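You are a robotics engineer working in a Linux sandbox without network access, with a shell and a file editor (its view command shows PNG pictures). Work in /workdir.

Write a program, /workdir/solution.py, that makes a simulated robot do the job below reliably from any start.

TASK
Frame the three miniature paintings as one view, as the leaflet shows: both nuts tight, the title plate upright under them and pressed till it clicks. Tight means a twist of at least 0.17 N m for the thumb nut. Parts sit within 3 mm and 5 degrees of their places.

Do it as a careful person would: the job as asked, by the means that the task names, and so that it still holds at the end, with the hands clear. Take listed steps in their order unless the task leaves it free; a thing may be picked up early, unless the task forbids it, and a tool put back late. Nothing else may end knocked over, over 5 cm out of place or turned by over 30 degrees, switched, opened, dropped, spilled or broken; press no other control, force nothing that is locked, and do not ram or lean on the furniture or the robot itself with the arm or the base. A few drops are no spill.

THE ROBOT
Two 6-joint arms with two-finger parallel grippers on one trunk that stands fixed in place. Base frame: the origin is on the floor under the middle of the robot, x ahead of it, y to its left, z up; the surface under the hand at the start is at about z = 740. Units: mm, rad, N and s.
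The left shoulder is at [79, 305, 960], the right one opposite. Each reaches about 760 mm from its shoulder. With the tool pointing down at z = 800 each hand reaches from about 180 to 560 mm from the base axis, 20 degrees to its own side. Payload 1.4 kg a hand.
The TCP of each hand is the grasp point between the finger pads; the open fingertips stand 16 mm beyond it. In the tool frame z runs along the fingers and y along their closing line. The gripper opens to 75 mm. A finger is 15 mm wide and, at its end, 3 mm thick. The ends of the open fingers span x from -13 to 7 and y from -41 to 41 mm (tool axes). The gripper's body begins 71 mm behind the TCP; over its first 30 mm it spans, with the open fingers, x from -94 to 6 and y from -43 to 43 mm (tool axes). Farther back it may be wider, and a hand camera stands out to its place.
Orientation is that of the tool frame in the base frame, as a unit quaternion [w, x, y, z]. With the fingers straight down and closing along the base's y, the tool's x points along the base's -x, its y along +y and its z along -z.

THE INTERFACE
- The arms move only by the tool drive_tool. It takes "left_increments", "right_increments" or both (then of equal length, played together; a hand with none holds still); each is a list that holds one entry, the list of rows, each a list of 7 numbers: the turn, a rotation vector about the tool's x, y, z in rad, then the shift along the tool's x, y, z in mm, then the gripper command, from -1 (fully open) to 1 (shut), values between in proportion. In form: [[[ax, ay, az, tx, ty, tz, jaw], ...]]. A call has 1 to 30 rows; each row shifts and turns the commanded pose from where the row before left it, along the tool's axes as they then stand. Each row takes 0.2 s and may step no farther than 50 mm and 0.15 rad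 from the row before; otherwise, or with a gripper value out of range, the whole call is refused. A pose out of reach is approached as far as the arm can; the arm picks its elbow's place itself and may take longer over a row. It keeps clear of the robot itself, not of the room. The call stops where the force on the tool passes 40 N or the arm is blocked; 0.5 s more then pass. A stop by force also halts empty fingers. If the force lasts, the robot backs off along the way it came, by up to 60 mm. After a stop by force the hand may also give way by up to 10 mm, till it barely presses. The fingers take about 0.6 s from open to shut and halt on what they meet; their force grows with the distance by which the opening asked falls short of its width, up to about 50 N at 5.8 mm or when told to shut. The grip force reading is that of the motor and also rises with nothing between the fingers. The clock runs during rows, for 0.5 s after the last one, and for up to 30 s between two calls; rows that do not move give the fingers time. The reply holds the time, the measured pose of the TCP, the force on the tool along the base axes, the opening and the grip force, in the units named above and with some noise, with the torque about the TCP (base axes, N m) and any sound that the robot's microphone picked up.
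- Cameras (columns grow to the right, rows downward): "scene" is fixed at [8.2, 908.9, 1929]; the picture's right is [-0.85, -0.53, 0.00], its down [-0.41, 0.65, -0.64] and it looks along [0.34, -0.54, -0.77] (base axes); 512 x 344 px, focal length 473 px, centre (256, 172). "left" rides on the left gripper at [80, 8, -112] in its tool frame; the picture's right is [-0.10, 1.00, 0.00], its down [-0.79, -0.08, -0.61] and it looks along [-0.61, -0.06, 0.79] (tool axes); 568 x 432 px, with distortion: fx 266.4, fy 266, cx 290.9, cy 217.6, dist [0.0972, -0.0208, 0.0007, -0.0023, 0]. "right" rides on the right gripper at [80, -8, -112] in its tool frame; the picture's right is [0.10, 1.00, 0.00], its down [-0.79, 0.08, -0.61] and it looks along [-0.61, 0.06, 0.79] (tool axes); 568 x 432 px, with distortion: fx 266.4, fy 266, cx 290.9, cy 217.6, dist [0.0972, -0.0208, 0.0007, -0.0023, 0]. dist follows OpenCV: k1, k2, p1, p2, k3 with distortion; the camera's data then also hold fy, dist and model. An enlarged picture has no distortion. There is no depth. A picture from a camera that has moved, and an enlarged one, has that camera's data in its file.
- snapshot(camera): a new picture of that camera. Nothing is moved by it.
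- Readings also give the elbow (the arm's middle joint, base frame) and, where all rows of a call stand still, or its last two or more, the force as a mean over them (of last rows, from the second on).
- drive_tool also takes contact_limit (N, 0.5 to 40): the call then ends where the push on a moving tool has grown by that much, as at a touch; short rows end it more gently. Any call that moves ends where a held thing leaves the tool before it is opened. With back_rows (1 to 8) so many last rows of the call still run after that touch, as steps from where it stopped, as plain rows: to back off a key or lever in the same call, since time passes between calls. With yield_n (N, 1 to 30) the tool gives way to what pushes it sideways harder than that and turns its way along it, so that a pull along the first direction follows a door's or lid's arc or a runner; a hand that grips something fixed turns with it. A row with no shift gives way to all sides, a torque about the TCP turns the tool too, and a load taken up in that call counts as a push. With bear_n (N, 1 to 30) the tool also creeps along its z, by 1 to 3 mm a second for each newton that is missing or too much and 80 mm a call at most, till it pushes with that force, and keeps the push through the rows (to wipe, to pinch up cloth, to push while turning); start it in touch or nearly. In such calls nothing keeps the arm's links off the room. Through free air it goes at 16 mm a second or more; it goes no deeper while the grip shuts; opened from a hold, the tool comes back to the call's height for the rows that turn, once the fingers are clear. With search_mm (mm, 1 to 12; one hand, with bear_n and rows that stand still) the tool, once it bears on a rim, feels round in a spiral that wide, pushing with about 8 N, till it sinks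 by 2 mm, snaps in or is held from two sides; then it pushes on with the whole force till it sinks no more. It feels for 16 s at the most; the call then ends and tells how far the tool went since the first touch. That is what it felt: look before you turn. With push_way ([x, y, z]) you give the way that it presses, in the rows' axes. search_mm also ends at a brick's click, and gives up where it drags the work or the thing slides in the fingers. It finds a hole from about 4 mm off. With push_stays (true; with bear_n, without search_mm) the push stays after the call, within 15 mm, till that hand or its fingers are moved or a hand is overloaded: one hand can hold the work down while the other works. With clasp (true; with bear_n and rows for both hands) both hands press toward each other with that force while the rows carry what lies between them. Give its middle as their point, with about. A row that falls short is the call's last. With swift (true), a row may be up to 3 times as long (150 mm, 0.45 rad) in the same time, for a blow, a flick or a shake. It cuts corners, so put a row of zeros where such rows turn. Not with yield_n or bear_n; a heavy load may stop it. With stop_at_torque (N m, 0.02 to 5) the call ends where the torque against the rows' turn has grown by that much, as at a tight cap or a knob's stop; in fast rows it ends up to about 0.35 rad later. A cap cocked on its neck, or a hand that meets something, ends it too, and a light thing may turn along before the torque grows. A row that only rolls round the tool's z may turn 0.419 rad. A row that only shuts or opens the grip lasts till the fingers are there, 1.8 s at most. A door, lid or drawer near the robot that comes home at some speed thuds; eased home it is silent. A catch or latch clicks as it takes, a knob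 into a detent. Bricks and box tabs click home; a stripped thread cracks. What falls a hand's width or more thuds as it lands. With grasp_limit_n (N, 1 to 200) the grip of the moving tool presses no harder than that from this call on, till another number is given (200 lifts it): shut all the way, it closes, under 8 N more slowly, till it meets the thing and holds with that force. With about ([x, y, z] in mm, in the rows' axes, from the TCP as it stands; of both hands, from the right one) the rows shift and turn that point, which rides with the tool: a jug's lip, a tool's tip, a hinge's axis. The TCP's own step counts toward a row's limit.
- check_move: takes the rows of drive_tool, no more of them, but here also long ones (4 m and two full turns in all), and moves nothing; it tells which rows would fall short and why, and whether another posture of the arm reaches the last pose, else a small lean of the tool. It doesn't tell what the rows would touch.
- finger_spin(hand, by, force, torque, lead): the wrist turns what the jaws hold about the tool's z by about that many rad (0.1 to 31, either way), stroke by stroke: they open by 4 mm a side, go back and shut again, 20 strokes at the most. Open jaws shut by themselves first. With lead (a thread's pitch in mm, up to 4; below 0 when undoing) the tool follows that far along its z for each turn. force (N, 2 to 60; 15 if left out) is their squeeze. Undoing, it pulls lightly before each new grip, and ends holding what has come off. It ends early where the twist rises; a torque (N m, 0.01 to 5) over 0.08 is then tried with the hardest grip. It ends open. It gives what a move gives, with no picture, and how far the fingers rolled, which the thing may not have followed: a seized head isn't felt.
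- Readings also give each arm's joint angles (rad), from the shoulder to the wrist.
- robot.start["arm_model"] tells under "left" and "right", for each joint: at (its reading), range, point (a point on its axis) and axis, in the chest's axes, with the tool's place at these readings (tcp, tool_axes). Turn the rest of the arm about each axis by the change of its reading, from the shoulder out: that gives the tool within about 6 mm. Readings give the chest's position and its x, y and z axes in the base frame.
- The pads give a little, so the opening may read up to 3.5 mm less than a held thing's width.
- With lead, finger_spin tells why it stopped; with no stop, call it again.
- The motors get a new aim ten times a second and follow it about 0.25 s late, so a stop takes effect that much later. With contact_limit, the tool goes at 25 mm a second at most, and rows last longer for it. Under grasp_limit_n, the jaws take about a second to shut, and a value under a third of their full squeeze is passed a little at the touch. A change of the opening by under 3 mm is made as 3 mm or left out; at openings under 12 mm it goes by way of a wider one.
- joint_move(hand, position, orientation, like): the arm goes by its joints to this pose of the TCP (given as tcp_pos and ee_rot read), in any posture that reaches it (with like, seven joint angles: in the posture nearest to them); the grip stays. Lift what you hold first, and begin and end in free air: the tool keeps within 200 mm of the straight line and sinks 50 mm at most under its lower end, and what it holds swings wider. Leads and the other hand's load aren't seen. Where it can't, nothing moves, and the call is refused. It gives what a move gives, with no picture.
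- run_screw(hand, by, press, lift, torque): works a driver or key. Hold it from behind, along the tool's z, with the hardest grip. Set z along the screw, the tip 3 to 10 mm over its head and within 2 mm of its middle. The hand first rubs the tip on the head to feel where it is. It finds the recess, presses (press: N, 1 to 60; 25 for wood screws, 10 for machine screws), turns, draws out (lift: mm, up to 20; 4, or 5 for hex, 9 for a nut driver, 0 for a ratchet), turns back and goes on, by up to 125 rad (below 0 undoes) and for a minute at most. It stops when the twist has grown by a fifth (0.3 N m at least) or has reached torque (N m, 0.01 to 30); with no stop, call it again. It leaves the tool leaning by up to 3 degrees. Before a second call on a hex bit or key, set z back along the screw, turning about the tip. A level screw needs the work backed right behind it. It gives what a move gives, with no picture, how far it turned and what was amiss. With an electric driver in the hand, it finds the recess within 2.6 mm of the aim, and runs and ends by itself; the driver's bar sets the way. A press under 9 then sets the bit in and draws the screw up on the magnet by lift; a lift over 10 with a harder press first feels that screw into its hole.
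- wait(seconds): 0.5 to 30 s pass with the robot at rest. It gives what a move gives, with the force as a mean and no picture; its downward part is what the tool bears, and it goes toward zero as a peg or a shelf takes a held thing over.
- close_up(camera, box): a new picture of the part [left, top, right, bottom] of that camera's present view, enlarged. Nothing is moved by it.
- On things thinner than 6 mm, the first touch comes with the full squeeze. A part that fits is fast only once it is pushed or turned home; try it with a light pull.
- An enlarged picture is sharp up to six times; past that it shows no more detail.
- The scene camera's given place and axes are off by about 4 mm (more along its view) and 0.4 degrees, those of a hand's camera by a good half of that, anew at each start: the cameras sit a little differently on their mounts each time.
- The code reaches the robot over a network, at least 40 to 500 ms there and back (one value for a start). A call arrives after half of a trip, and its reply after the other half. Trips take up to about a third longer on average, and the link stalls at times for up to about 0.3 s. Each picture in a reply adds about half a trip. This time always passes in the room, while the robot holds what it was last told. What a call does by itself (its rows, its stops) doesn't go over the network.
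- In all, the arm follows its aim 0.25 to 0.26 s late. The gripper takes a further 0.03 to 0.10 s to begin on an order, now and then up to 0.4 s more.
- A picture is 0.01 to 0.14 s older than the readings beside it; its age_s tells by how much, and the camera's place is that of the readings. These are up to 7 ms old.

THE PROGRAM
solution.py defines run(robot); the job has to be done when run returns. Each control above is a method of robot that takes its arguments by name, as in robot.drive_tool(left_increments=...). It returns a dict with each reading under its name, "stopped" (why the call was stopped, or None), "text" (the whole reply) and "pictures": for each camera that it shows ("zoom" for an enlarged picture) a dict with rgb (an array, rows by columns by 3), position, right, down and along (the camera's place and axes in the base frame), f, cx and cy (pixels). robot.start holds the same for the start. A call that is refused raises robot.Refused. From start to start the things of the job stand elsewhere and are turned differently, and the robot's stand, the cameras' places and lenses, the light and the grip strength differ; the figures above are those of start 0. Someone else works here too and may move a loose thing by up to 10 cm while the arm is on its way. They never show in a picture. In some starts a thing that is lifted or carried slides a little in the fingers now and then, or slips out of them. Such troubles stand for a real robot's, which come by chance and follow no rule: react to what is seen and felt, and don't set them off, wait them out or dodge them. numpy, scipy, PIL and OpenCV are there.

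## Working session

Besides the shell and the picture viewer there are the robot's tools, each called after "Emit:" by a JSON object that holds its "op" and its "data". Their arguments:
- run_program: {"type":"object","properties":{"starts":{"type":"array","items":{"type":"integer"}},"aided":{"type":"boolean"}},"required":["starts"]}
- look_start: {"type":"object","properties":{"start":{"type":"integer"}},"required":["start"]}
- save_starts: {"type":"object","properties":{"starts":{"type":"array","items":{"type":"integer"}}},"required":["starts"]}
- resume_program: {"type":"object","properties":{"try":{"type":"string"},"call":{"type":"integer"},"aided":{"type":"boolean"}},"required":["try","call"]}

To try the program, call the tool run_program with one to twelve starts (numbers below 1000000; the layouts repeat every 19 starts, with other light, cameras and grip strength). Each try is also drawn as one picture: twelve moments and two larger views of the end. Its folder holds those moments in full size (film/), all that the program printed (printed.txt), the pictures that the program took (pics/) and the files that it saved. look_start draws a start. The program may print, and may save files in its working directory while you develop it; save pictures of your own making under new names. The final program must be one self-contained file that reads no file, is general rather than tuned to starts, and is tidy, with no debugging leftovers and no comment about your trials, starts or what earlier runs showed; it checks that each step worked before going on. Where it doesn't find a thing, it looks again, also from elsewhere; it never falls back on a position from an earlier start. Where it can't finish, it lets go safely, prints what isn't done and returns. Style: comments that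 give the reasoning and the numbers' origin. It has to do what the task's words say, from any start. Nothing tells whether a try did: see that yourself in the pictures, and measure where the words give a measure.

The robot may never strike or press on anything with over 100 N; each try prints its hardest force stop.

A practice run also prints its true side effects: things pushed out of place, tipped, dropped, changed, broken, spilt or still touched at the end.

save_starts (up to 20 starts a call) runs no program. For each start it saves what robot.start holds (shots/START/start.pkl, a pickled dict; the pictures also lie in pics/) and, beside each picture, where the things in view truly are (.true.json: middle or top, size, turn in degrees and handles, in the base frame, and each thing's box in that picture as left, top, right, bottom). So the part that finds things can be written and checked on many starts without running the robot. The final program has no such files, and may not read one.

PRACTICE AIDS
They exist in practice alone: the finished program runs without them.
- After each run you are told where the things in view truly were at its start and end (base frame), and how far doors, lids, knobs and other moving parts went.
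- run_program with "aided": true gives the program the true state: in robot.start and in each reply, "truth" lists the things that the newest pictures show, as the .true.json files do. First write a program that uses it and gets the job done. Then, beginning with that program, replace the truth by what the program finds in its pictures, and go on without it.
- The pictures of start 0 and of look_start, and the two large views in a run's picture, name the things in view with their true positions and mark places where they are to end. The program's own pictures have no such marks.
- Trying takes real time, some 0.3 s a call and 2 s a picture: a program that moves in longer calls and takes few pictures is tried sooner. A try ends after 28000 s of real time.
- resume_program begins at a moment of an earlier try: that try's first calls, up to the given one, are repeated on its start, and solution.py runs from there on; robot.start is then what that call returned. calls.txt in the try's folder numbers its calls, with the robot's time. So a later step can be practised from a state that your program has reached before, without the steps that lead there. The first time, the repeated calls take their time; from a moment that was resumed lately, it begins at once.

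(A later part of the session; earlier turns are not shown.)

```bash
cd /workdir && cat src/f_table.py src/g_things.py
```

```text
# ---------------------------------------------------------------------------------------------
# A map of the table's colours, from any number of views, in which things are looked for.

# Each colour's log-chroma less the table's in the same picture: middle (u, v) and spread (u, v).
COLOURS = dict(table=(0, 0, 0.04, 0.09), card=(0.16, 0, 0.035, 0.08), wood=(0.18, 0.21, 0.035, 0.08),
               rail=(0.27, 0.23, 0.045, 0.13), brass=(0.11, 0.5, 0.05, 0.14), yellow=(-0.03, 0.9, 0.08, 0.28),
               blue=(-0.03, -0.6, 0.08, 0.22), green=(-0.34, 0.1, 0.11, 0.11))
COLOUR = {name: i for i, name in enumerate(COLOURS)}
TABLE_CHROMA = np.array([-0.16, 0.03])  # before a camera's colour cast, which adds up to 0.1


def table_chroma(view):
    """The table's colour in a view: the commonest one near to what is expected."""
    all_over, chroma = shear(view.image[::4, ::4][view.free[::4, ::4] > 0]), TABLE_CHROMA
    for spread in (0.06, 0.12), (0.04, 0.08), (0.03, 0.06):
        weight = np.exp(-0.5 * (((all_over - chroma) / spread) ** 2).sum(1))
        chroma = (weight @ all_over + 30 * chroma) / (weight.sum() + 30)
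    return chroma.astype(np.float32)


def colour_shares(view, rgb):
    """How much each of these colours from a view belongs to each entry of COLOURS."""
    table = np.array(list(COLOURS.values()), np.float32)
    off = (((shear(rgb) - table_chroma(view))[..., None, :] - table[:, :2]) / table[:, 2:]) ** 2
    share = np.exp(-0.5 * off.sum(-1))
    share[(rgb > view.white).all(-1)] = np.eye(len(COLOURS))[COLOUR['card']]  # glare has no colour cast
    return share / (share.sum(-1, keepdims=True) + 0.01)


class TableMap:
    CELL = 2.5

    def __init__(self, views, middle=(0, 50), reach=(800, 470), height=12.0):
        self.origin = np.subtract(middle, reach)
        x, y = np.meshgrid(*(o + np.arange(0, 2 * r, self.CELL) for o, r in zip(self.origin, reach)))
        self.places = np.stack([x, y, 0 * x + height], -1)
        self.weight, shares = np.zeros(x.shape, np.float32), np.zeros(x.shape + (len(COLOURS),), np.float32)
        for view in views:
            ray = self.places - view.pose[:3, 3]
            steep = -ray[..., 2] / length(ray)
            uv = view.project(self.places)
            seen = view.shows(uv) & (steep > 0.3) & (unit(ray) @ view.pose[:3, 2] > 0.5)
            # Steep and near views count most: in slanting ones a thing's height smears it.
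            weight, rgb = (steep ** 3 * np.minimum(view.f / length(ray), 1.2))[seen] ** 2, view.sample(uv)[seen]
            weight *= np.where((rgb > view.white).sum(-1) > 1, 0.15, 1)  # glare may be less from elsewhere
            shares[seen] += weight[:, None] * colour_shares(view, rgb)
            self.weight[seen] += weight
        self.seen = (self.weight > 0).astype(np.float32)
        self.shares = shares / (self.weight[..., None] + 1e-12)

    def share(self, *names):
        return sum(self.shares[..., COLOUR[n]] for n in names)

    @property
    def bare(self):
        """The share of the bare table, which in glare looks like card."""
        return self.share('table') + 0.5 * self.share('card')

    def covered(self, shape, T, margin=0.0):
        local = apply(inv(T), self.places)[..., :2]
        return ((local > shape.low[:2] - margin) & (local < shape.high[:2] + margin)).all(-1)

    def match(self, inside, ground, size, angles, keep=2, back=np.inf):
        """Scores and poses of rectangles that are `inside` within and have `ground` around them,
        up to `back` along their own y."""
        wide = (int(min(size) / self.CELL) + 24,) * 2
        rows, columns = np.nonzero((cv2.blur(inside, (3, 3)) > 0.4) & (cv2.blur(ground, wide) > 0.15))
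        if not len(rows):
            return []
        crop = np.s_[max(rows.min() - 20, 0):rows.max() + 20, max(columns.min() - 20, 0):columns.max() + 20]
        half = int((np.hypot(*size) / 2 + 24) / self.CELL)
        x, y = np.meshgrid(*[np.arange(-half, half + 1) * self.CELL] * 2)
        best, best_angle = np.zeros(inside[crop].shape, np.float32), np.zeros(inside[crop].shape)

        def mean(values, mask):
            # What has not been seen counts as a third of a miss.
            kernel = (mask / mask.sum()).astype(np.float32)
            total, seen = (cv2.filter2D(v[crop], -1, kernel, borderType=cv2.BORDER_CONSTANT) for v in (values, self.seen))
            return total / (seen + (1 - seen) / 3)

        for angle in angles:
            c, s = np.cos(angle), np.sin(angle)
            out = np.maximum(abs(c * x + s * y) - size[0] / 2, abs(c * y - s * x) - size[1] / 2)
            around = (out > 8) & (out < 20) & (c * y - s * x < back)
            score = mean(inside, out < 0) * np.minimum(mean(ground, around) / 0.9, 1.05)
            best_angle[score > best] = angle
            best = np.maximum(best, score)
        found, places = [], self.places[crop]
        for _ in range(keep):
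            k = np.unravel_index(best.argmax(), best.shape)
            found.append((best[k], shift(*places[k][:2]) @ turn(2, best_angle[k])))
            local = abs(apply(inv(found[-1][1]), places)[..., :2])
            best[(local < np.array(size) * [0.8, 0.9]).all(-1)] = 0
        return found
# ---------------------------------------------------------------------------------------------
# The parts, and how they are told apart and located in pictures.

HERE, HALF_TURN = np.eye(4), turn(2, np.pi)
ON_TABLE = [8, 8, 1.0, 0.006, 0.006, 0.15]  # how far off a thing seen in the map may be, along its six axes


# How a part is handled:
#   width, open   its width between the pads, and the opening to come down with
#   floor, bite   how high over its origin the fingertips end, and how far down its sides they must reach
#   spins         the number of ways round in which it can be taken
#   spots         places along its x, the best first, counted away from the camera; final_spots: for putting it in
#   cant          how far (degrees) the hand may tip across it to take it
#   roll          how far it may be tipped that way while it is put in, by the play of its guides
#   entry         how far over its seat it meets what guides it; guides: the x of the points that do
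#   lays          the turns about its x (degrees) in which it can lie on the table; it is laid down in the first
#   play          how far it may lie from its place once it is on its guides
#   across        the turn about z from its y to the closing line
Grip = namedtuple('Grip', 'width open floor bite spins spots final_spots cant roll entry guides lays play across',
                  defaults=((0,), 2.2, 0.0))
PAINTING_GRIP = Grip(50, 62, 4, 5, 2, (0, -12, 12, -22, 22), (0, -12, 12), 12, 12, BLOCK_TOP - SEAT, (-25, 25), play=3.0)
# A long rail is put on with one of its holes in the camera's view, which ends 85 mm from the pads.
LONG_GRIP = Grip(22, 34, 4, 7, 2, (0, -30, 30, -60, 60, -90, 90, -115, 115), (-70, -85, -105), 24, 12,
                 DOWEL_TOP - SEAT, (-STUD_X, STUD_X), (0, 90, 180))
SHORT_GRIP = Grip(22, 34, 4, 7, 2, (0, -18, 18, -34, 34, -52, 52), (0, -18, 18, -34), 24, 0,
                  STUD_TOP - SEAT, (-30, 30), (0, 90, 180))
NUT_GRIP = Grip(24, 40, 3.5, 4, 24, (0,), (0,), 0, 0, STUD_TOP - SEAT - RAIL_HEIGHT - THREAD, (0,), (0, 44, 90, 180))
# The plate is held so high that the fingertips are still over the rail when its pins are nearly in.
PLATE_GRIP = Grip(15, 27, 15.3, 1, 2, (0, -12, 12), (0, -8, 8), 0, 8, 6, (-17, 17))
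# Off its rest it lies on its pins and one edge, and only its ends are free.
END_GRIP = Grip(48, 60, 15.3, 1, 2, (0,), (0,), 0, 0, 6, (-17, 17), (48, 0, 90, 180), across=np.pi / 2)
PLATE_GRIPS = PLATE_GRIP, END_GRIP
SMALL = NUT_GRIP, *PLATE_GRIPS


class Thing:
    """colours and size: how it shows in the map. goal: its place in the frame, if it has one.
    alike: the turns about z that change nothing about it."""

    def __init__(self, name, shape, colours, size, grip=None, goal=None, alike=(0.0,)):
        self.name, self.shape, self.colours, self.size, self.grip, self.goal = name, shape, colours, size, grip, goal
        self.alike, self.motif = turn(2, np.array(alike)), MOTIFS.get(name.split()[0])
        self.pose, self.placed = None, False
        self.last_seen = np.zeros(3)  # where to look for it first once it is lost
        self.just_found = False  # nothing has happened since it was last searched for
        self.turned = None  # how far a nut has been screwed on
        self.misses = 0  # how many times in a row the fingers have shut without it
        self.failures = []  # the arms and tool poses with which it could not be taken or put in

    @property
    def slim(self):
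        """A slim thing is turned over about its length, any other about the line between the pads."""
        return self.size[0] > 2 * self.size[1]

    def grudge(self, arm, tools):
        """A cost on tool poses like those that have failed."""
        return sum(4 * np.exp(-(length(untwist(inv(T) @ tools) / ([50] * 3 + [0.4] * 3))) ** 2)
                   for failed, T in self.failures if failed is arm)


def all_things():
    """In the order in which they are looked for: small brass ones last, as others show brass, too."""
    both_ways, seat, top = (0, np.pi), shift(z=SEAT), shift(z=SEAT + RAIL_HEIGHT)
    sides = ('left', -STUD_X), ('right', STUD_X)
    things = [Thing(name, shape, ('rail', 'brass'), (302, 26), LONG_GRIP, seat @ shift(0, y), both_ways)
              for name, shape, y in (('plain rail', PLAIN_RAIL, DOWEL_Y), ('marked rail', MARKED_RAIL, -DOWEL_Y))]
    things += [Thing('plate', PLATE_ON_REST, ('wood', 'brass', 'card'), (70, 42), PLATE_GRIP, top @ shift(0, -DOWEL_Y, -16))]
    things += [Thing(colours[0] + ' painting', PAINTINGS[colours[0]], colours, (70, 50), PAINTING_GRIP, seat @ shift(x))
               for colours, x in ((('yellow', 'brass', 'wood', 'card'), -BLOCK_X), (('blue',), 0), (('green',), BLOCK_X))]
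    things += [Thing(side + ' rail', SHORT_RAIL, ('rail',), (130, 24), SHORT_GRIP, seat @ shift(x) @ turn(2, np.pi / 2), both_ways)
               for side, x in sides]
    things += [Thing(side + ' nut', NUT, ('brass',), (22, 22), NUT_GRIP, top @ shift(x))
               for side, x in sides]
    return {thing.name: thing for thing in things}


def best_views(views, shape, T, count):
    """The views that show the most of a shape's outline."""
    near = [v for v in views if v.shows(v.project(apply(T, shape.corners))).any()]
    return sorted(near, key=lambda v: -len(Outline(v, shape, T, (), 6).uv))[:count]


def colours_at(views, points):
    """Log-colours (rows, columns, 3) of upward faces at these points, and how well each was seen."""
    total, weight = np.zeros(points.shape), np.zeros(points.shape[:2]) + 1e-9
    for view in views:
        ray, uv = view.pose[:3, 3] - points, view.project(points)
        rgb = view.sample(uv)
        w = view.shows(uv) * (view.f * ray[..., 2] / length(ray) ** 2) ** 2 * np.where((rgb > view.white).any(-1), 0.1, 1)
        total, weight = total + w[..., None] * log_colour(rgb), weight + w
    return total / weight[..., None], weight


def patch_colour(views, T, xs, ys, z):
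    colours, weight = colours_at(views, apply(T, np.stack(np.broadcast_arrays(xs, np.c_[ys], z), -1)))
    return (colours * weight[..., None]).sum((0, 1)) / weight.sum() if weight.max() > 1e-6 else np.full(3, np.nan)


def label_contrast(views, T):
    """How much bluer than its brown a long rail is in the middle, where the marked one is white; NaN if unseen."""
    middle, beside = (patch_colour(views, T, xs, [-3, 0, 3], RAIL_HEIGHT) for xs in ([-6, -3, 0, 3, 6], [-45, -35, 35, 45]))
    return (middle - beside) @ [-1, 0, 1]


def facing(views, T):
    return [view for view in views if unit((view.pose - T)[:3, 3]) @ T[:3, 2] > 0.3]


def motif_match(views, thing, T):
    """How well a thing's face matches its motif, upright and inverted: 0.7 where that is plain to see, 0.25 by chance.
    Only small-scale differences in chroma count, since half a face may lie in the sun."""
    half, ground, strokes = thing.motif
    cell = half[0] / 100
    x, y = np.meshgrid(*(np.arange(-h, h + cell / 2, cell) for h in half))
    colours, weight = colours_at(views, apply(T, np.stack([x, y, 0 * x + thing.shape.high[2]], -1)))
    drawn = np.full(colours.shape, ground, np.float32)
    for rgb, width, *ends in strokes:
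        cv2.line(drawn, *((np.reshape(ends, (2, 2)) + half) / cell).round().astype(int).tolist(), rgb, round(width / cell))

    def detail(values, seen):
        fine, coarse = (cv2.GaussianBlur(values @ CHROMA * seen[..., None], (0, 0), blur) /
                        (cv2.GaussianBlur(seen, (0, 0), blur)[..., None] + 1e-6) for blur in (1.5, 15))
        return ((fine - coarse) * seen[..., None]).astype(np.float32)

    face, motif = detail(colours, 1.0 * (weight > 1e-6)), detail(log_colour(drawn), np.ones(x.shape))[5:-5, 5:-5]
    return [cv2.matchTemplate(v, motif, cv2.TM_CCOEFF_NORMED).max() for v in (face, face[::-1, ::-1])]


def uprightness(views, thing, T):
    """Below 0 if a thing that has a top and a bottom looks turned by half a turn from T."""
    views = facing(views, T)
    return np.subtract(*motif_match(views, thing, T)) if views and thing.motif else 0


def find_leaflet(views):
    table = TableMap(views, (0, 200), (500, 220), 3)
    white = table.share('card') * ~table.covered(BOARD, np.eye(4), 8)
    # Its white lower margin lies close above the table; behind that, the map shows its front smeared out.
    for score, T in table.match(white, table.share('table'), (420, 24), np.arange(-44, 45, 2) * DEG, 1, back=0):
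        if score > 0.5:
            return refine(views, LEAFLET, T @ shift(0, -10), [6, 6, 0.3, 0.003, 0.003, 0.02], reaches=(12, 6), gap=12).pose
    return None


def locate(thing, views, table, others):
    """The fit of a thing on the table where the map shows one like it, apart from the other bodies."""
    taken = np.any([table.covered(shape, T, 5) for shape, T in others], axis=0)
    inside, ground = table.share(*thing.colours) * ~taken, np.maximum(table.bare, taken * table.seen)
    step = min(14.0 / thing.size[0], 0.13)
    offsets = planar(12, 1.5, np.linspace(-1.5, 1.5, 7) * step if thing.shape is not NUT else (0.0,))
    best = Fit(None)
    for score, T in table.match(inside, ground, thing.size, np.arange(0, 0.1 if thing.shape is NUT else np.pi, step), 3):
        seen = best_views(views, thing.shape, T, 3) if score > max(0.3, best.score) else []
        for T in [T, T @ HALF_TURN][:1 + (thing.shape is PAINTINGS['green'])] if seen else []:
            # Far from the board the views disagree by up to 10 mm, so each is fitted on its own.
            fits = [max((refine([view], thing.shape, T, ON_TABLE, start=start, reaches=(8, 5, 3))
                         for start in search(view, thing.shape, T, offsets, keep=2)), key=lambda f: f.support, default=Fit(T))
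                    for view in seen]
            fit = max(fits, key=lambda f: f.support * f.score)
            fit.score = np.sqrt(score * np.mean(sorted(f.score for f in fits)[-2:]))
            fit.parts = score, [f.score for f in fits]  #dev
            if fit.score > best.score and taken[table.covered(thing.shape, fit.pose)].mean() < 0.3:
                best = fit
    return best


def fit_near(view, shape, T, others, slack, spread=ON_TABLE, pivot=None):
    """The fit of a shape that is up to `slack` mm from T across the pivot's z."""
    shown = Outline(view, shape, T, others, 10).points
    if len(shown) < 5:
        return Fit(T)
    scale = view.f / length(apply(inv(view.pose) @ T, shown)).mean()  # pixels to the mm
    step = max(slack / 7, 2 / scale)
    angles = np.arange(-3, 4) * min(step / length(shown - shown.mean(0)).max(), spread[5] / 2) if shape is not NUT else (0.0,)
    middle = (T if pivot is None else pivot).copy()
    middle[:3, 3] = apply(T, shown.mean(0))
    starts = search(view, shape, T, planar(slack, step, angles), others, middle, 2, max(step * scale * 0.7, 2)) + [T]
    reaches = np.geomspace(max(2 * scale, 1.5 * step * scale, 6), 3, 4).round()
    return max((refine([view], shape, T, spread, others, pivot, start, reaches) for start in starts), key=lambda f: f.support)


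def likely_places(thing, views, others, around, reach):
    """Poses on the table at which these views show a thing's colours, apart from other bodies of the like."""
    paints = {solid.paint for solid in thing.shape.solids}
    paints |= {'brass', 'yellow'} if paints & {'brass', 'yellow'} else set()
    for view in views:
        view.hide([apply(inv(view.pose) @ T, solid.points) for shape, T in others for solid in shape.solids
                   if shape is LEAFLET or solid.paint in paints - {'hole', 'white', 'sky'}], 3)
    table = TableMap(views, around[:2], reach)
    inside = table.share(*thing.colours)
    angles = np.arange(0, 0.1 if thing.shape is NUT else np.pi, min(14.0 / thing.size[0], 0.13))
    found = table.match(inside, table.seen - inside, thing.size, angles, 5)
    # What falls, or is pushed aside, stays near.
    return sorted(((score * (1 + np.exp(-(length((T[:3, 3] - around)[:2]) / 150) ** 2)) / 2, T) for score, T in found if score > 0.2),
                  key=lambda v: -v[0])


def laid(shape, T, others, eye):
    """T moved along the line of sight from an eye until the shape rests on the table or on other bodies."""
    points = np.concatenate([shape.points, np.linspace(shape.edges[:, 0], shape.edges[:, 1], 13)[1:-1:2].reshape(-1, 3)])
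    points = points[::len(points) // 300 + 1]
    for _ in range(2):
        rises = np.arange(0, 60, 2.0) - apply(T, shape.points)[:, 2].min()
        clear = clearance(apply(shift(z=rises) @ T, points), 0, others, table=False) > -1
        T = slid(T, eye, apply(T, shape.centre), rises[clear.argmax()])
    return T


def guesses(thing, T, others, eye):
    """The ways in which a thing may lie that an eye sees at T: the pose, how far that may be off, and a weight
    that favours the plain ways. Near other bodies it may lie on them, or lean on them at any angle."""
    shape, random = thing.shape, np.random.default_rng(0)
    lays = [turn(2, spin) @ turn(0, lay * DEG) for lay in thing.grip.lays
            for spin in np.arange(0, 2 * np.pi - 0.01, np.pi if shape is not NUT else np.pi / 6 if lay % 180 else 7)]
    ways = [(R, (), [12, 12, 0.5, 0.006, 0.006, 0.4], 1.15) for R in lays]
    if clearance(apply(T, skin(shape))[None], 0, others, table=False)[0] < 25:
        spread = np.array([0.35, min(20 / thing.size[0], 0.35)])
        ways += [(R, others, [12, 12, 8, 0.02, 0.02, 0.4], 1.08) for R in lays]
        ways += [(twist([0, 0, 0, *random.normal(0, spread), 0]) @ lays[random.integers(len(lays) if k % 2 else 2)],
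                  others, [12, 12, 10, *spread, 0.4], 1.0) for k in range(40)]
    return [(laid(shape, shift(z=12) @ T @ R @ shift(*-shape.centre), under, eye), np.array(spread), weight)
            for R, under, spread, weight in ways]


def how_it_lies(thing, views, T, eye, others):
    """The fit, in some close views, of a thing that an eye saw at T and that may lie anyhow."""
    shape, ways, best, best_worth = thing.shape, guesses(thing, T, others, eye), Fit(None), 0

    def fitted(view, pose, slack, spread):
        return fit_near(view, shape, pose, others, slack, spread, shift(*apply(pose, shape.centre) - T[:3, 3]) @ T)

    def merit(view, fit):  # the plate's edges are much the same from both sides, but its face must show the title
        lettered = shape is PLATE and facing([view], fit.pose)
        return fit.merit * (0.78 + 0.5 * max(motif_match([view], thing, fit.pose)) if lettered else 1)

    for first in views:
        tries = [(fitted(first, pose, 20, spread), spread, weight) for pose, spread, weight in ways]
        for fit, spread, weight in sorted(tries, key=lambda v: -merit(first, v[0]) * v[2])[:5]:
            # The views' places disagree by some mm, but all must show the thing turned alike.
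            fits = [fit if view is first else fitted(view, fit.pose, 10, np.minimum(spread, [8] * 3 + [0.06] * 3)) for view in views]
            worth = weight * np.mean(list(map(merit, views, fits)))
            note_try(thing, fits, worth, weight)  #dev
            if worth > best_worth:
                # Each view tells the place across its line of sight far better than along it.
                centres = np.array([apply(f.pose, shape.centre) for f in fits])
                trust = [np.eye(3) - 0.86 * np.outer(*[unit(c - v.pose[:3, 3])] * 2) for c, v in zip(centres, views)]
                off = centres - apply(fit.pose, shape.centre)
                off = np.linalg.solve(sum(trust) + np.diag([0, 0, (3 / spread[2]) ** 2]), np.einsum('nij,nj->i', trust, off))
                pose = shift(*off) @ fit.pose
                resting = laid(shape, pose, others, np.mean([v.pose[:3, 3] for v in views], axis=0))
                if apply(resting, shape.points)[:, 2].min() < 1:  # what nothing else holds up is on the table
                    pose = resting
                if sum(uprightness([v], thing, f.pose) for v, f in zip(views, fits)) < 0:
                    pose = pose @ HALF_TURN
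                best, best_worth = Fit(pose, worth / weight), worth
                best.fits = fits  #dev
    return best
```

```bash
cd /workdir && cat src/h_plan.py
```

```text
# ---------------------------------------------------------------------------------------------
# Planning: where to grip, with which arm, and where to set a thing down in between.

def hand_points(opening):
    """Points on the hand, in the tool's frame, and the distance that each is to keep."""
    table, points = np.array(FINGER[::-1], float), []
    for z in 16, 9, 2, -6, -18, -31, -45, -64:
        back, front, inner, outer = (np.interp(z, table[:, 0], table[:, k]) for k in range(1, 5))
        points += [(x, side * (opening / 2 + y), z, 1 + (16 - z) / 16) for x in np.linspace(back, front, 3 + (z < 0))
                   for y in (inner, outer)[z > -10:] for side in (-1, 1)]
    points += [(x, y, z, 8) for x in (-94, -60, -26, 7) for y in (-43, 0, 43) for z in (-70, -101)]
    points += [(x, y, z, 12) for x, z in ((64, -124), (97, -99), (111, -117), (78, -143)) for y in (-29, 0, 29)]  # the camera
    points += [(40, 0, -125, 26), (-44, 0, -135, 46), (-44, 0, -190, 46)]  # its bracket and the wrist
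    return np.array(points)[:, :3], np.array(points)[:, 3]


def skin(shape):
    """Points on a shape's lower and upper edges, no more than 12 mm apart."""
    low, high = shape.low, shape.high
    x, y, z = grid(np.linspace(low[0], high[0], int((high[0] - low[0]) / 12) + 2),
                   np.linspace(low[1], high[1], int((high[1] - low[1]) / 12) + 2), (low[2], high[2]))
    return np.stack([x, y, z], -1)


def clearance(points, keep, bodies, table=True):
    """For each set of points (sets, n, 3): the least of their distances from anything, less `keep`.
    It is exact up to 40 mm."""
    keep = np.broadcast_to(keep, points.shape[:-1])
    gaps = np.minimum(points[..., 2] - keep if table else np.full(keep.shape, 40.0), 40)
    for shape, T in bodies:
        corners = apply(T, shape.corners)
        reach = (keep + 40)[..., None]
        near = ((points > corners.min(0) - reach) & (points < corners.max(0) + reach)).all(-1)
        for middle, half in shape.blocks if near.any() else ():
            out = abs(apply(inv(T @ middle), points[near])) - half
            gaps[near] = np.minimum(gaps[near], length(np.maximum(out, 0)) + np.minimum(out.max(-1), 0) - keep[near])
    return gaps.min(-1)


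def hand_clearance(tools, opening, bodies, table=True):
    points, keep = hand_points(opening)
    return clearance(apply(tools, points), keep, bodies, table)


def strain(arm, tools):
    """A cost that grows as tool poses, and those 25 mm above them, come near the arm's limits."""
    room = np.minimum(arm.room(tools), arm.room(shift(z=25) @ tools))
    return np.where(room > 4, 3 * np.exp(-np.maximum(room - 4, 0) / 10), np.inf)


def ease(arm, tools, opening, bodies):
    """The cost of coming down on each of these tool poses, infinite where that cannot be done.
    The arm is soft, so a fingertip may come down on something in the last 3 mm."""
    cost = strain(arm, tools)
    can = np.isfinite(cost)
    if can.any():
        gap = np.min([hand_clearance(shift(z=z) @ tools[can], opening, bodies) for z in (3, 20)], axis=0)
        cost[can] += np.where(gap > 0, 0.5 * np.exp(-np.maximum(gap, 0) / 2), np.inf)
    return cost


def grasps(thing, final):
    """Tool poses in a thing's frame, closing along its y, and what each costs. Lean is about the
    closing line, camera down if above 0; cant is about the thing's x, and gives a shallower bite.
    A final grasp is one fit for the assembly."""
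    grip = thing.grip
    spots = grip.final_spots if final else grip.spots
    spin, x, lean, cant = grid(np.arange(grip.spins) * 2 * np.pi / grip.spins, spots, np.arange(-40, 56, 5) * DEG,
                               np.unique(np.linspace(-1, 1, 7) * grip.cant) * DEG)
    G = turn(2, spin + grip.across) @ shift(x) @ turn(0, cant) @ turn(1, -lean) @ DOWN @ inv(PAD)
    tips = [(x, side * (grip.open / 2 + FINGER[0][4]), 16) for x in FINGER[0][1:3] for side in (-1, 1)]
    # At the greatest cant the lower fingertip is pressed on the table, along which it then closes.
    G[:, 2, 3] += grip.floor - (grip.floor + 1.8) * abs(cant) / max(grip.cant * DEG, 1e-9) - apply(G, tips)[..., 2].min(-1)
    bite = thing.shape.high[2] - apply(G, [(1, side * grip.width / 2, 16) for side in (-1, 1)])[..., 2].max(-1)
    cost = (lean / 0.7) ** 2 + abs(cant) * grip.width / 2 + ((x - spots[0]) / 70) ** 2
    good = bite > grip.bite
    return G[good], cost[good] * (1.0 if final else 0.6)


def fallen_grasps(thing):
    """The like for a thing that lies anyhow: they close along whichever of its axes is about level."""
    grip = thing.grip
    spin, over, x, lean = grid(np.arange(grip.spins) * 2 * np.pi / grip.spins, (0, np.pi / 2)[:1 + (grip.cant > 20)], grip.spots,
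                               np.arange(-40, 51, 5) * DEG)
    frames = shift(*thing.shape.centre) @ shift(x) @ turn(0, over) @ turn(2, spin + grip.across)
    up = (thing.pose @ frames)[:, 2, :3]
    frames = frames @ turn(1, np.arctan2(up[:, 0], up[:, 2]))
    G = turn(1, -lean) @ DOWN @ inv(PAD)
    # The pads go to its middle, or as low as the table lets them. On a rail they stay 2 mm higher,
    # so that its edge comes down first when it is tipped.
    under = apply(inv(frames), thing.shape.points)[..., 2].min(1)
    G[:, 2, 3] += np.maximum(under - 0.5 - apply(G, [(x, 0, 16) for x in FINGER[0][1:3]])[..., 2].min(1), 2 * thing.slim)
    cost = 0.6 * (lean / 0.7) ** 2 + (x / 70) ** 2 + 3 * abs(up[:, 1])
    level = abs(up[:, 1]) < 0.75
    return (frames @ G)[level], cost[level]


def squared(thing, G):
    """Grasps once the squeeze has rolled the thing flat against the pads, about the top edge that
    the higher finger meets."""
    cant = np.arcsin(G[..., 2, 1].clip(-1, 1)) * np.sign(G[..., 1, 1])
    cant *= (abs(cant) > 1e-6) & (abs(cant) < (thing.grip.cant + 1) * DEG)
    edge = shift(0, np.sign(cant) * thing.grip.width / 2, thing.shape.high[2])
    G = edge @ turn(0, -cant) @ inv(edge) @ G
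    G[..., 1, 3] *= cant == 0
    return G


def tipped(thing, G, angles):
    """Poses on the table, at the origin, of a thing held by a grasp and tipped by these angles."""
    axis = np.eye(3)[0] if thing.slim else unit(G[:3, 1] * [1, 1, 0])
    poses = twist(np.multiply.outer(angles, np.r_[0, 0, 0, axis]))
    poses[..., 2, 3] = -apply(poses, thing.shape.points)[..., 2].min(-1)
    return poses


def laying(thing, G, wanted):
    """The cost and the pose of setting a thing down as near to a wanted tilt as the hand can get to the table.
    From 35 degrees off, a rail or a nut falls the rest of the way; from farther off it takes another move."""
    off = np.arange(-180, 180, 3) * DEG
    poses = tipped(thing, G, wanted + off)
    cost = np.where(hand_clearance(shift(z=3) @ poses @ G, thing.grip.width + 4, ()) > 0.3, 4 * off ** 2, np.inf)
    return cost.min(), poses[cost.argmin()]


def strokes(arm, nut, bodies):
    """For each lean of the hand, the longest clockwise stroke that an arm can give a nut on its stud:
    the cost, the grasp, the nut's pose at the stroke's start, and the angle."""
    G, cost = grasps(nut, True)
    plain = G[:, 1, 1] > 0.9999
    step = 6 * DEG
    poses = nut.goal @ shift(z=THREAD / 2) @ turn(2, -step * np.arange(120))
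    found = []
    for grasp, lean_cost in zip(G[plain], cost[plain]):
        tools = poses @ grasp
        free = np.isfinite(ease(arm, tools, nut.grip.open, bodies)) & (arm.room(tools) > 10)
        run, longest, end = 0, 0, 0
        for k in range(len(free)):
            run = (run + 1) * free[k]
            longest, end = max((longest, end), (run, k))
        if longest > 8:
            span = (longest - 1) * step
            found.append((4 / span + lean_cost, grasp, poses[end - longest + 1], span))
    return sorted(found, key=lambda v: v[0])


def endings(arm, thing, held, bodies):
    """For each way of holding a thing: the cost of putting it in, and the pose in which it is put.
    A hand that closes along the line of its reach gets out farther by tipping the thing."""
    grip = thing.grip
    share = np.linspace(-1, 1, 9) if grip.roll else np.zeros(1)
    roll, foot = share * grip.roll * DEG, shift(z=2 + 10 * (grip is PLATE_GRIP))
    rolled = shift(z=abs(np.sin(roll)) * grip.width / 2) @ foot @ turn(0, roll) @ inv(foot)
    goals = (thing.goal @ thing.alike[:, None] @ rolled).reshape(-1, 4, 4)
    cost = np.tile(abs(share) + 5 * share ** 2, len(thing.alike))[:, None] + np.array([ease(arm, goal @ held, grip.open, bodies) for goal in goals])
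    return cost.min(0), goals[cost.argmin(0)]


def final_grasps(arm, thing, bodies):
    """The ways for an arm to put a thing in: arrays of costs, grasps and the thing's poses."""
    if thing.shape is NUT:  # it has to be given its first turn before it is let go
        spins = turn(2, np.arange(thing.grip.spins) * 2 * np.pi / thing.grip.spins)
        found = [(np.full(len(spins), cost), spins @ grasp, start @ shift(z=THREAD / 2) @ inv(spins))
                 for cost, grasp, start, _ in strokes(arm, thing, bodies)]
        return [np.concatenate(v) for v in zip(*found)] or [np.zeros(0), np.zeros((0, 4, 4)), np.zeros((0, 4, 4))]
    G, cost = grasps(thing, True)
    putting, goals = endings(arm, thing, squared(thing, G), bodies)
    return cost + putting, G, goals


# An arm takes a thing by a grasp, at the cost `taking`, and sets it down at a pose.
Move = namedtuple('Move', 'cost taking arm grasp to final', defaults=(np.inf, np.inf, None, None, None, False))


def plan(arms, thing, bodies, holder=None):
    """The next move for a thing: straight into the frame, or to a spot on the table from which
    an arm can take it there more easily. It has no arm if the thing cannot be gripped.
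    A thing that an arm holds already is given such a spot."""
    best, first, last = Move(), [], []
    fallen = thing.grip is END_GRIP or tilt(thing.pose) > 0.4

    def taking(arm, G):
        return ease(arm, thing.pose @ G, thing.grip.open, bodies + [(thing.shape, thing.pose)]) + thing.grudge(arm, thing.pose @ G)

    for arm in arms:
        putting, G, goals = final_grasps(arm, thing, bodies)
        can = np.isfinite(putting)
        if can.any():
            putting, G, goals = putting[can] + thing.grudge(arm, goals[can] @ G[can]), G[can], goals[can]
            unlike = min(thing.grip.spins, len(G) // 16 + 1)  # many grasps differ only in the way round
            last += [(putting[k], arm, G[k]) for k in np.argsort(putting)[::unlike][:16]]
            total = putting + taking(arm, G)
            k = total.argmin()
            if not holder and total[k] < best.cost:
                best = Move(total[k], total[k] - putting[k], arm, G[k], goals[k], True)
        if not holder and thing.grip is not PLATE_GRIP:  # the plate goes straight from its rest to its place
            G, cost = fallen_grasps(thing) if fallen else grasps(thing, False)
            cost += taking(arm, G)
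            first += [(cost[k], arm, G[k]) for k in np.argsort(cost)[np.s_[:] if fallen else np.s_[:120:4]] if np.isfinite(cost[k])]
    first = [(0, holder, holder.load[1])] if holder else first
    for wanted in np.unique(np.array([-1, 1]) * thing.grip.lays[0] * DEG):
        downs = [(cost, arm, G, *laying(thing, squared(thing, G), wanted)) for cost, arm, G in first]
        ups = [(cost, arm, tipped(thing, G, wanted) @ G) for cost, arm, G in last]
        ups = [up for up in ups if hand_clearance(shift(z=3) @ up[2], thing.grip.open, ()) > 0]
        best = stage(thing, [(cost + more, arm, G, lay) for cost, arm, G, more, lay in downs], ups, bodies, best)
    return best


def stage(thing, first, last, bodies, best):
    """The move to the spot that suits one of the first grasps and one of the last, if that beats `best`.
    Both are lists of costs, arms and grasps; each of the first comes with the pose in which it sets the thing down."""
    first = sorted(first, key=lambda v: v[0])[:40]
    downs = [(cost, arm, lay @ squared(thing, G)) for cost, arm, G, lay in first]
    last = sorted(last, key=lambda v: v[0])[:24] or [(cost + 10, arm, G) for cost, arm, G in downs]
    detour = 2.5
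    if not first or best.cost < first[0][0] + last[0][0] + detour + 0.5:
        return best
    x, y, angle = grid(np.arange(-480, 481, 30), np.arange(-290, 60, 25), np.arange(0, 2 * np.pi, np.pi / 9))
    spots = shift(x, y) @ turn(2, angle)
    gap = clearance(apply(spots, skin(thing.shape)), 0, bodies, table=False)
    spots, cost = spots[gap > 14], detour + np.exp((14 - gap[gap > 14]) / 10)
    cost += length(spots[:, :3, 3] - thing.pose[:3, 3]) / 2000
    legs = downs, last
    costs = [np.array([c + strain(arm, spots @ G) for c, arm, G in options]) for options in legs]
    cost += costs[0].min(0) + costs[1].min(0)
    order = np.argsort(cost)
    order = order[cost[order] < best.cost][:3000]
    for some in np.split(order, range(300, len(order), 300)) if len(order) else ():
        for options, table in zip(legs, costs):
            tools = spots[some] @ np.array([G for _, _, G in options])[table[:, some].argmin(0)]
            cost[some[hand_clearance(shift(z=3) @ tools, thing.grip.open + 6, bodies, table=False) < 0.3]] = np.inf
        k = some[cost[some].argmin()]
        if np.isfinite(cost[k]):
            *taking, lay = first[costs[0][:, k].argmin()]
            return Move(cost[k], *taking, spots[k] @ lay)
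    return best


def hooks(thing, side, bearing):
    """Tool poses, in a thing's frame, with the shut fingertips just over its edge at this side
    (an angle) and the hand leaning toward `bearing`; and what each costs."""
    top = thing.shape.high[2]
    across = abs(np.sin(side)) > 0.5 or thing.shape is NUT
    half, spots = (thing.shape.high[1], thing.grip.spots) if across else (thing.shape.high[0], (0,))
    x, over, aside, lean, roll = grid(spots, (11, 8, 5), np.array([0, -20, 20]) * DEG, np.arange(20, 71, 5) * DEG,
                                      np.array([0, -40, 40, -60, 60, -75, 75, -90, 90, -105, 105]) * DEG)
    R = turn(2, bearing - side + aside) @ turn(1, -lean) @ turn(2, roll) @ DOWN
    edges = np.array([[(row[k], sign * row[4], row[0]) for k in (1, 2) for sign in (-1, 1)] for row in FINGER[:2]])
    points = apply(R, np.linspace(*edges, 15).reshape(-1, 3))
    points -= np.take_along_axis(points, points[..., 2:].argmin(1)[:, None], 1)  # from the lowest corner on
    resting = np.where(points[..., 0] + over[:, None] < 0, top - points[..., 2], 3).max(1)
    R = shift(*-apply(R, edges[0].mean(0)).T) @ R
    corners = apply(R, edges[0])
    corner = np.take_along_axis(corners, corners[..., 2:].argmin(1)[:, None], 1)[:, 0]
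    tools = turn(2, side) @ shift(half + over - corner[:, 0], x - corner[:, 1] / 2, resting - corner[:, 2]) @ R
    depth = top - resting
    cost = 6 / np.maximum(depth, 0.1) + (x / 60) ** 2 + (11 - over) / 6 + abs(aside)
    return tools[depth > 1], cost[depth > 1]


def plan_drag(arms, thing, bodies):
    """For a thing too far off to grip: how to hook it and where to draw it. The fingers' backs
    are no grippier than the table, so pressing on its top would not do."""
    best = Move()
    G, grasp_cost = grasps(thing, False)
    G, grasp_cost = G[grasp_cost < 1.5], grasp_cost[grasp_cost < 1.5]
    at_first = clearance(apply(thing.pose[None], skin(thing.shape)), 0, bodies, False)[0]
    for arm in arms:
        foot = apply(inv(thing.pose), arm.base[:3, 3])
        bearing = np.arctan2(-foot[1], -foot[0])
        sides = bearing + np.array([0, -0.6, 0.6]) if thing.shape is NUT else np.arange(4) * np.pi / 2
        for side in sides[np.cos(sides - bearing) > 0.3]:
            tools, cost = hooks(thing, side, bearing)
            cost += ease(arm, thing.pose @ tools, 0, bodies + [(thing.shape, shift(z=-8) @ thing.pose)])
            if not np.isfinite(cost).any():
                continue
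            off, far = grid(np.arange(-30, 31, 15) * DEG, np.arange(30, 170, 12))
            way = heading(thing.pose) + side + off
            ends = shift(-far * np.cos(way), -far * np.sin(way)) @ thing.pose
            gap = np.minimum.accumulate(clearance(apply(ends, skin(thing.shape)), 0, bodies, False).reshape(5, -1), 1).ravel()
            then = np.array([min((grasp_cost + strain(a, end @ G)).min() for a in arms) for end in ends])
            then = np.minimum(then, length(ends[:, :2, 3] - arm.base[:2, 3]) / 40) + far / 100 + 2 * abs(off) + 2 * np.exp(-gap / 8)
            then[gap < min(at_first - 1, 5)] = np.inf
            for total, i, k in sorted((cost[i] + then[k], i, k) for i in np.argsort(cost)[:12] for k in np.argsort(then)[:12]):
                if total >= best.cost:
                    break
                sweep = shift(*(np.linspace(0.1, 1, 10)[:, None] * (ends[k] - thing.pose)[:3, 3]).T) @ thing.pose @ tools[i]
                if np.isfinite(strain(arm, sweep)).all() and hand_clearance(sweep, 0, bodies).min() > 0:
                    best = Move(total, total, arm, tools[i], ends[k])
    return best


def detours(arm, tools):
    """Paths of joint readings along some tool poses. They rise, and draw in toward the arm's foot where
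    they are farthest out; low ones come first, as a load may slip out. Last come ways round by chance."""
    tools = tools[[0] * 6 + list(range(len(tools))) + [-1] * 6]
    share = np.minimum(np.minimum(np.arange(len(tools)), np.arange(len(tools))[::-1]) / 6, 1)[:, None]
    inward = (arm.base[:3, 3] - tools[:, :3, 3]) * [1, 1, 0]
    out = length(inward)[:, None]

    def bent(lift, pull):
        away = lift * UP + np.maximum(pull + out - out.max(), 0) * unit(inward)
        return arm.joints(arm.within_reach(shift(*(share * away).T) @ tools))

    for lift, pull in sorted(itertools.product((0, 20, 45, 80, 130), (0, 40, 90, 150, 220)), key=lambda v: 2.5 * v[0] + v[1]):
        yield bent(lift, pull)
    random = np.random.default_rng(len(arm.sightings))
    for _ in range(300):
        path = bent(*random.uniform(0, (130, 150)))
        stops = np.linspace(path[6], path[-7], 4)
        stops[1:3] = np.clip(stops[1:3] + random.normal(0, 0.3, (2, 6)), JOINT_LOW + 0.1, JOINT_HIGH - 0.1)
        yield np.vstack([path[:6], np.linspace(stops[:-1], stops[1:], 14, axis=1).reshape(-1, 6), path[-6:]])


def route(arm, goal, bodies):
    """Joint readings that lead to a tool pose clear of everything, with a level load kept level; or None."""
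    q = np.array([arm.q, arm.joints(goal)])
    frames = arm.tool_at(np.linspace(*q, int(abs(q[1] - q[0]).max() / 0.06) + 3))
    points, keep = hand_points(max(arm.opening, arm.jaw))
    grasp = np.eye(4)
    if arm.load:
        thing, grasp = arm.load
        extra = apply(inv(grasp), skin(thing.shape))
        points, keep = np.vstack([points, extra]), np.r_[keep, np.full(len(extra), 2.0)]
        frames = frames @ inv(grasp)
        if tilt(frames[[0, -1]]).max() < 0.6:
            frames[1:-1, :3, :3] = turn(2, heading(frames[1:-1]))[:, :3, :3]
    frames[:, 2, 3] = np.linspace(frames[0, 2, 3], frames[-1, 2, 3], len(frames))
    best, best_path = -6, None
    for number, path in enumerate(detours(arm, frames @ grasp)):
        if best >= 0 or (number > 25 and best > -3):
            break
        path[[0, -1]] = q
        places = apply(arm.tool_at(path), points)
        gap = clearance(places, keep, bodies)
        # The hand is to keep 12 mm clear, but may be as near as it has to be at both ends.
        way = np.r_[0, np.cumsum(length(np.diff(places, axis=0)).max(1))]
        spare = (gap - np.minimum(np.minimum(gap[0] + way / 8, gap[-1] + (way[-1] - way) / 8) - 2, 12)).min()
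        if spare > best and abs(np.diff(path, axis=0)).max() < 0.6:
            best, best_path = spare, path
    say('route', number, '%.1f' % best)  #dev
    return best_path


def vantage(arm, points, bodies, rolls=(0, -45, 45, -90, 90), unlike=()):
    """The tool pose from which the arm's camera sees these points best, and at a good angle to
    some other views; or None."""
    middle = points.mean(0)
    out = middle - arm.base[:3, 3]
    lean, roll, row, far = grid(np.arange(-20, 51, 10) * DEG, np.array(rolls) * DEG, (-0.45, -0.25, 0), (150, 190, 240, 300, 380))
    R = turn(2, np.arctan2(out[1], out[0])) @ turn(1, -lean) @ turn(2, roll) @ DOWN
    seen = apply(R @ arm.camera_in_tool() @ shift(0, row * far, far), (0, 0, 0))
    tools = shift(*(middle - seen).T) @ R
    cameras = tools @ arm.camera_in_tool()
    ray = cameras[:, None, :3, 3] - points
    shown = arm.lens.shows(arm.lens.pixels(apply(inv(cameras), points)))
    worth = (shown * np.sqrt(np.maximum(ray[..., 2], 0)) / length(ray)).mean(1) * shown.mean(1) ** 2
    for view in unlike:
        worth *= np.minimum(length(np.cross(unit(ray.mean(1)), unit(view.pose[:3, 3] - middle))), 0.8) ** 2
    worth *= (arm.room(tools) > 10) & (hand_clearance(tools, 75, bodies) > 20)
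    return tools[worth.argmax()] if worth.max() > 0 else None
```

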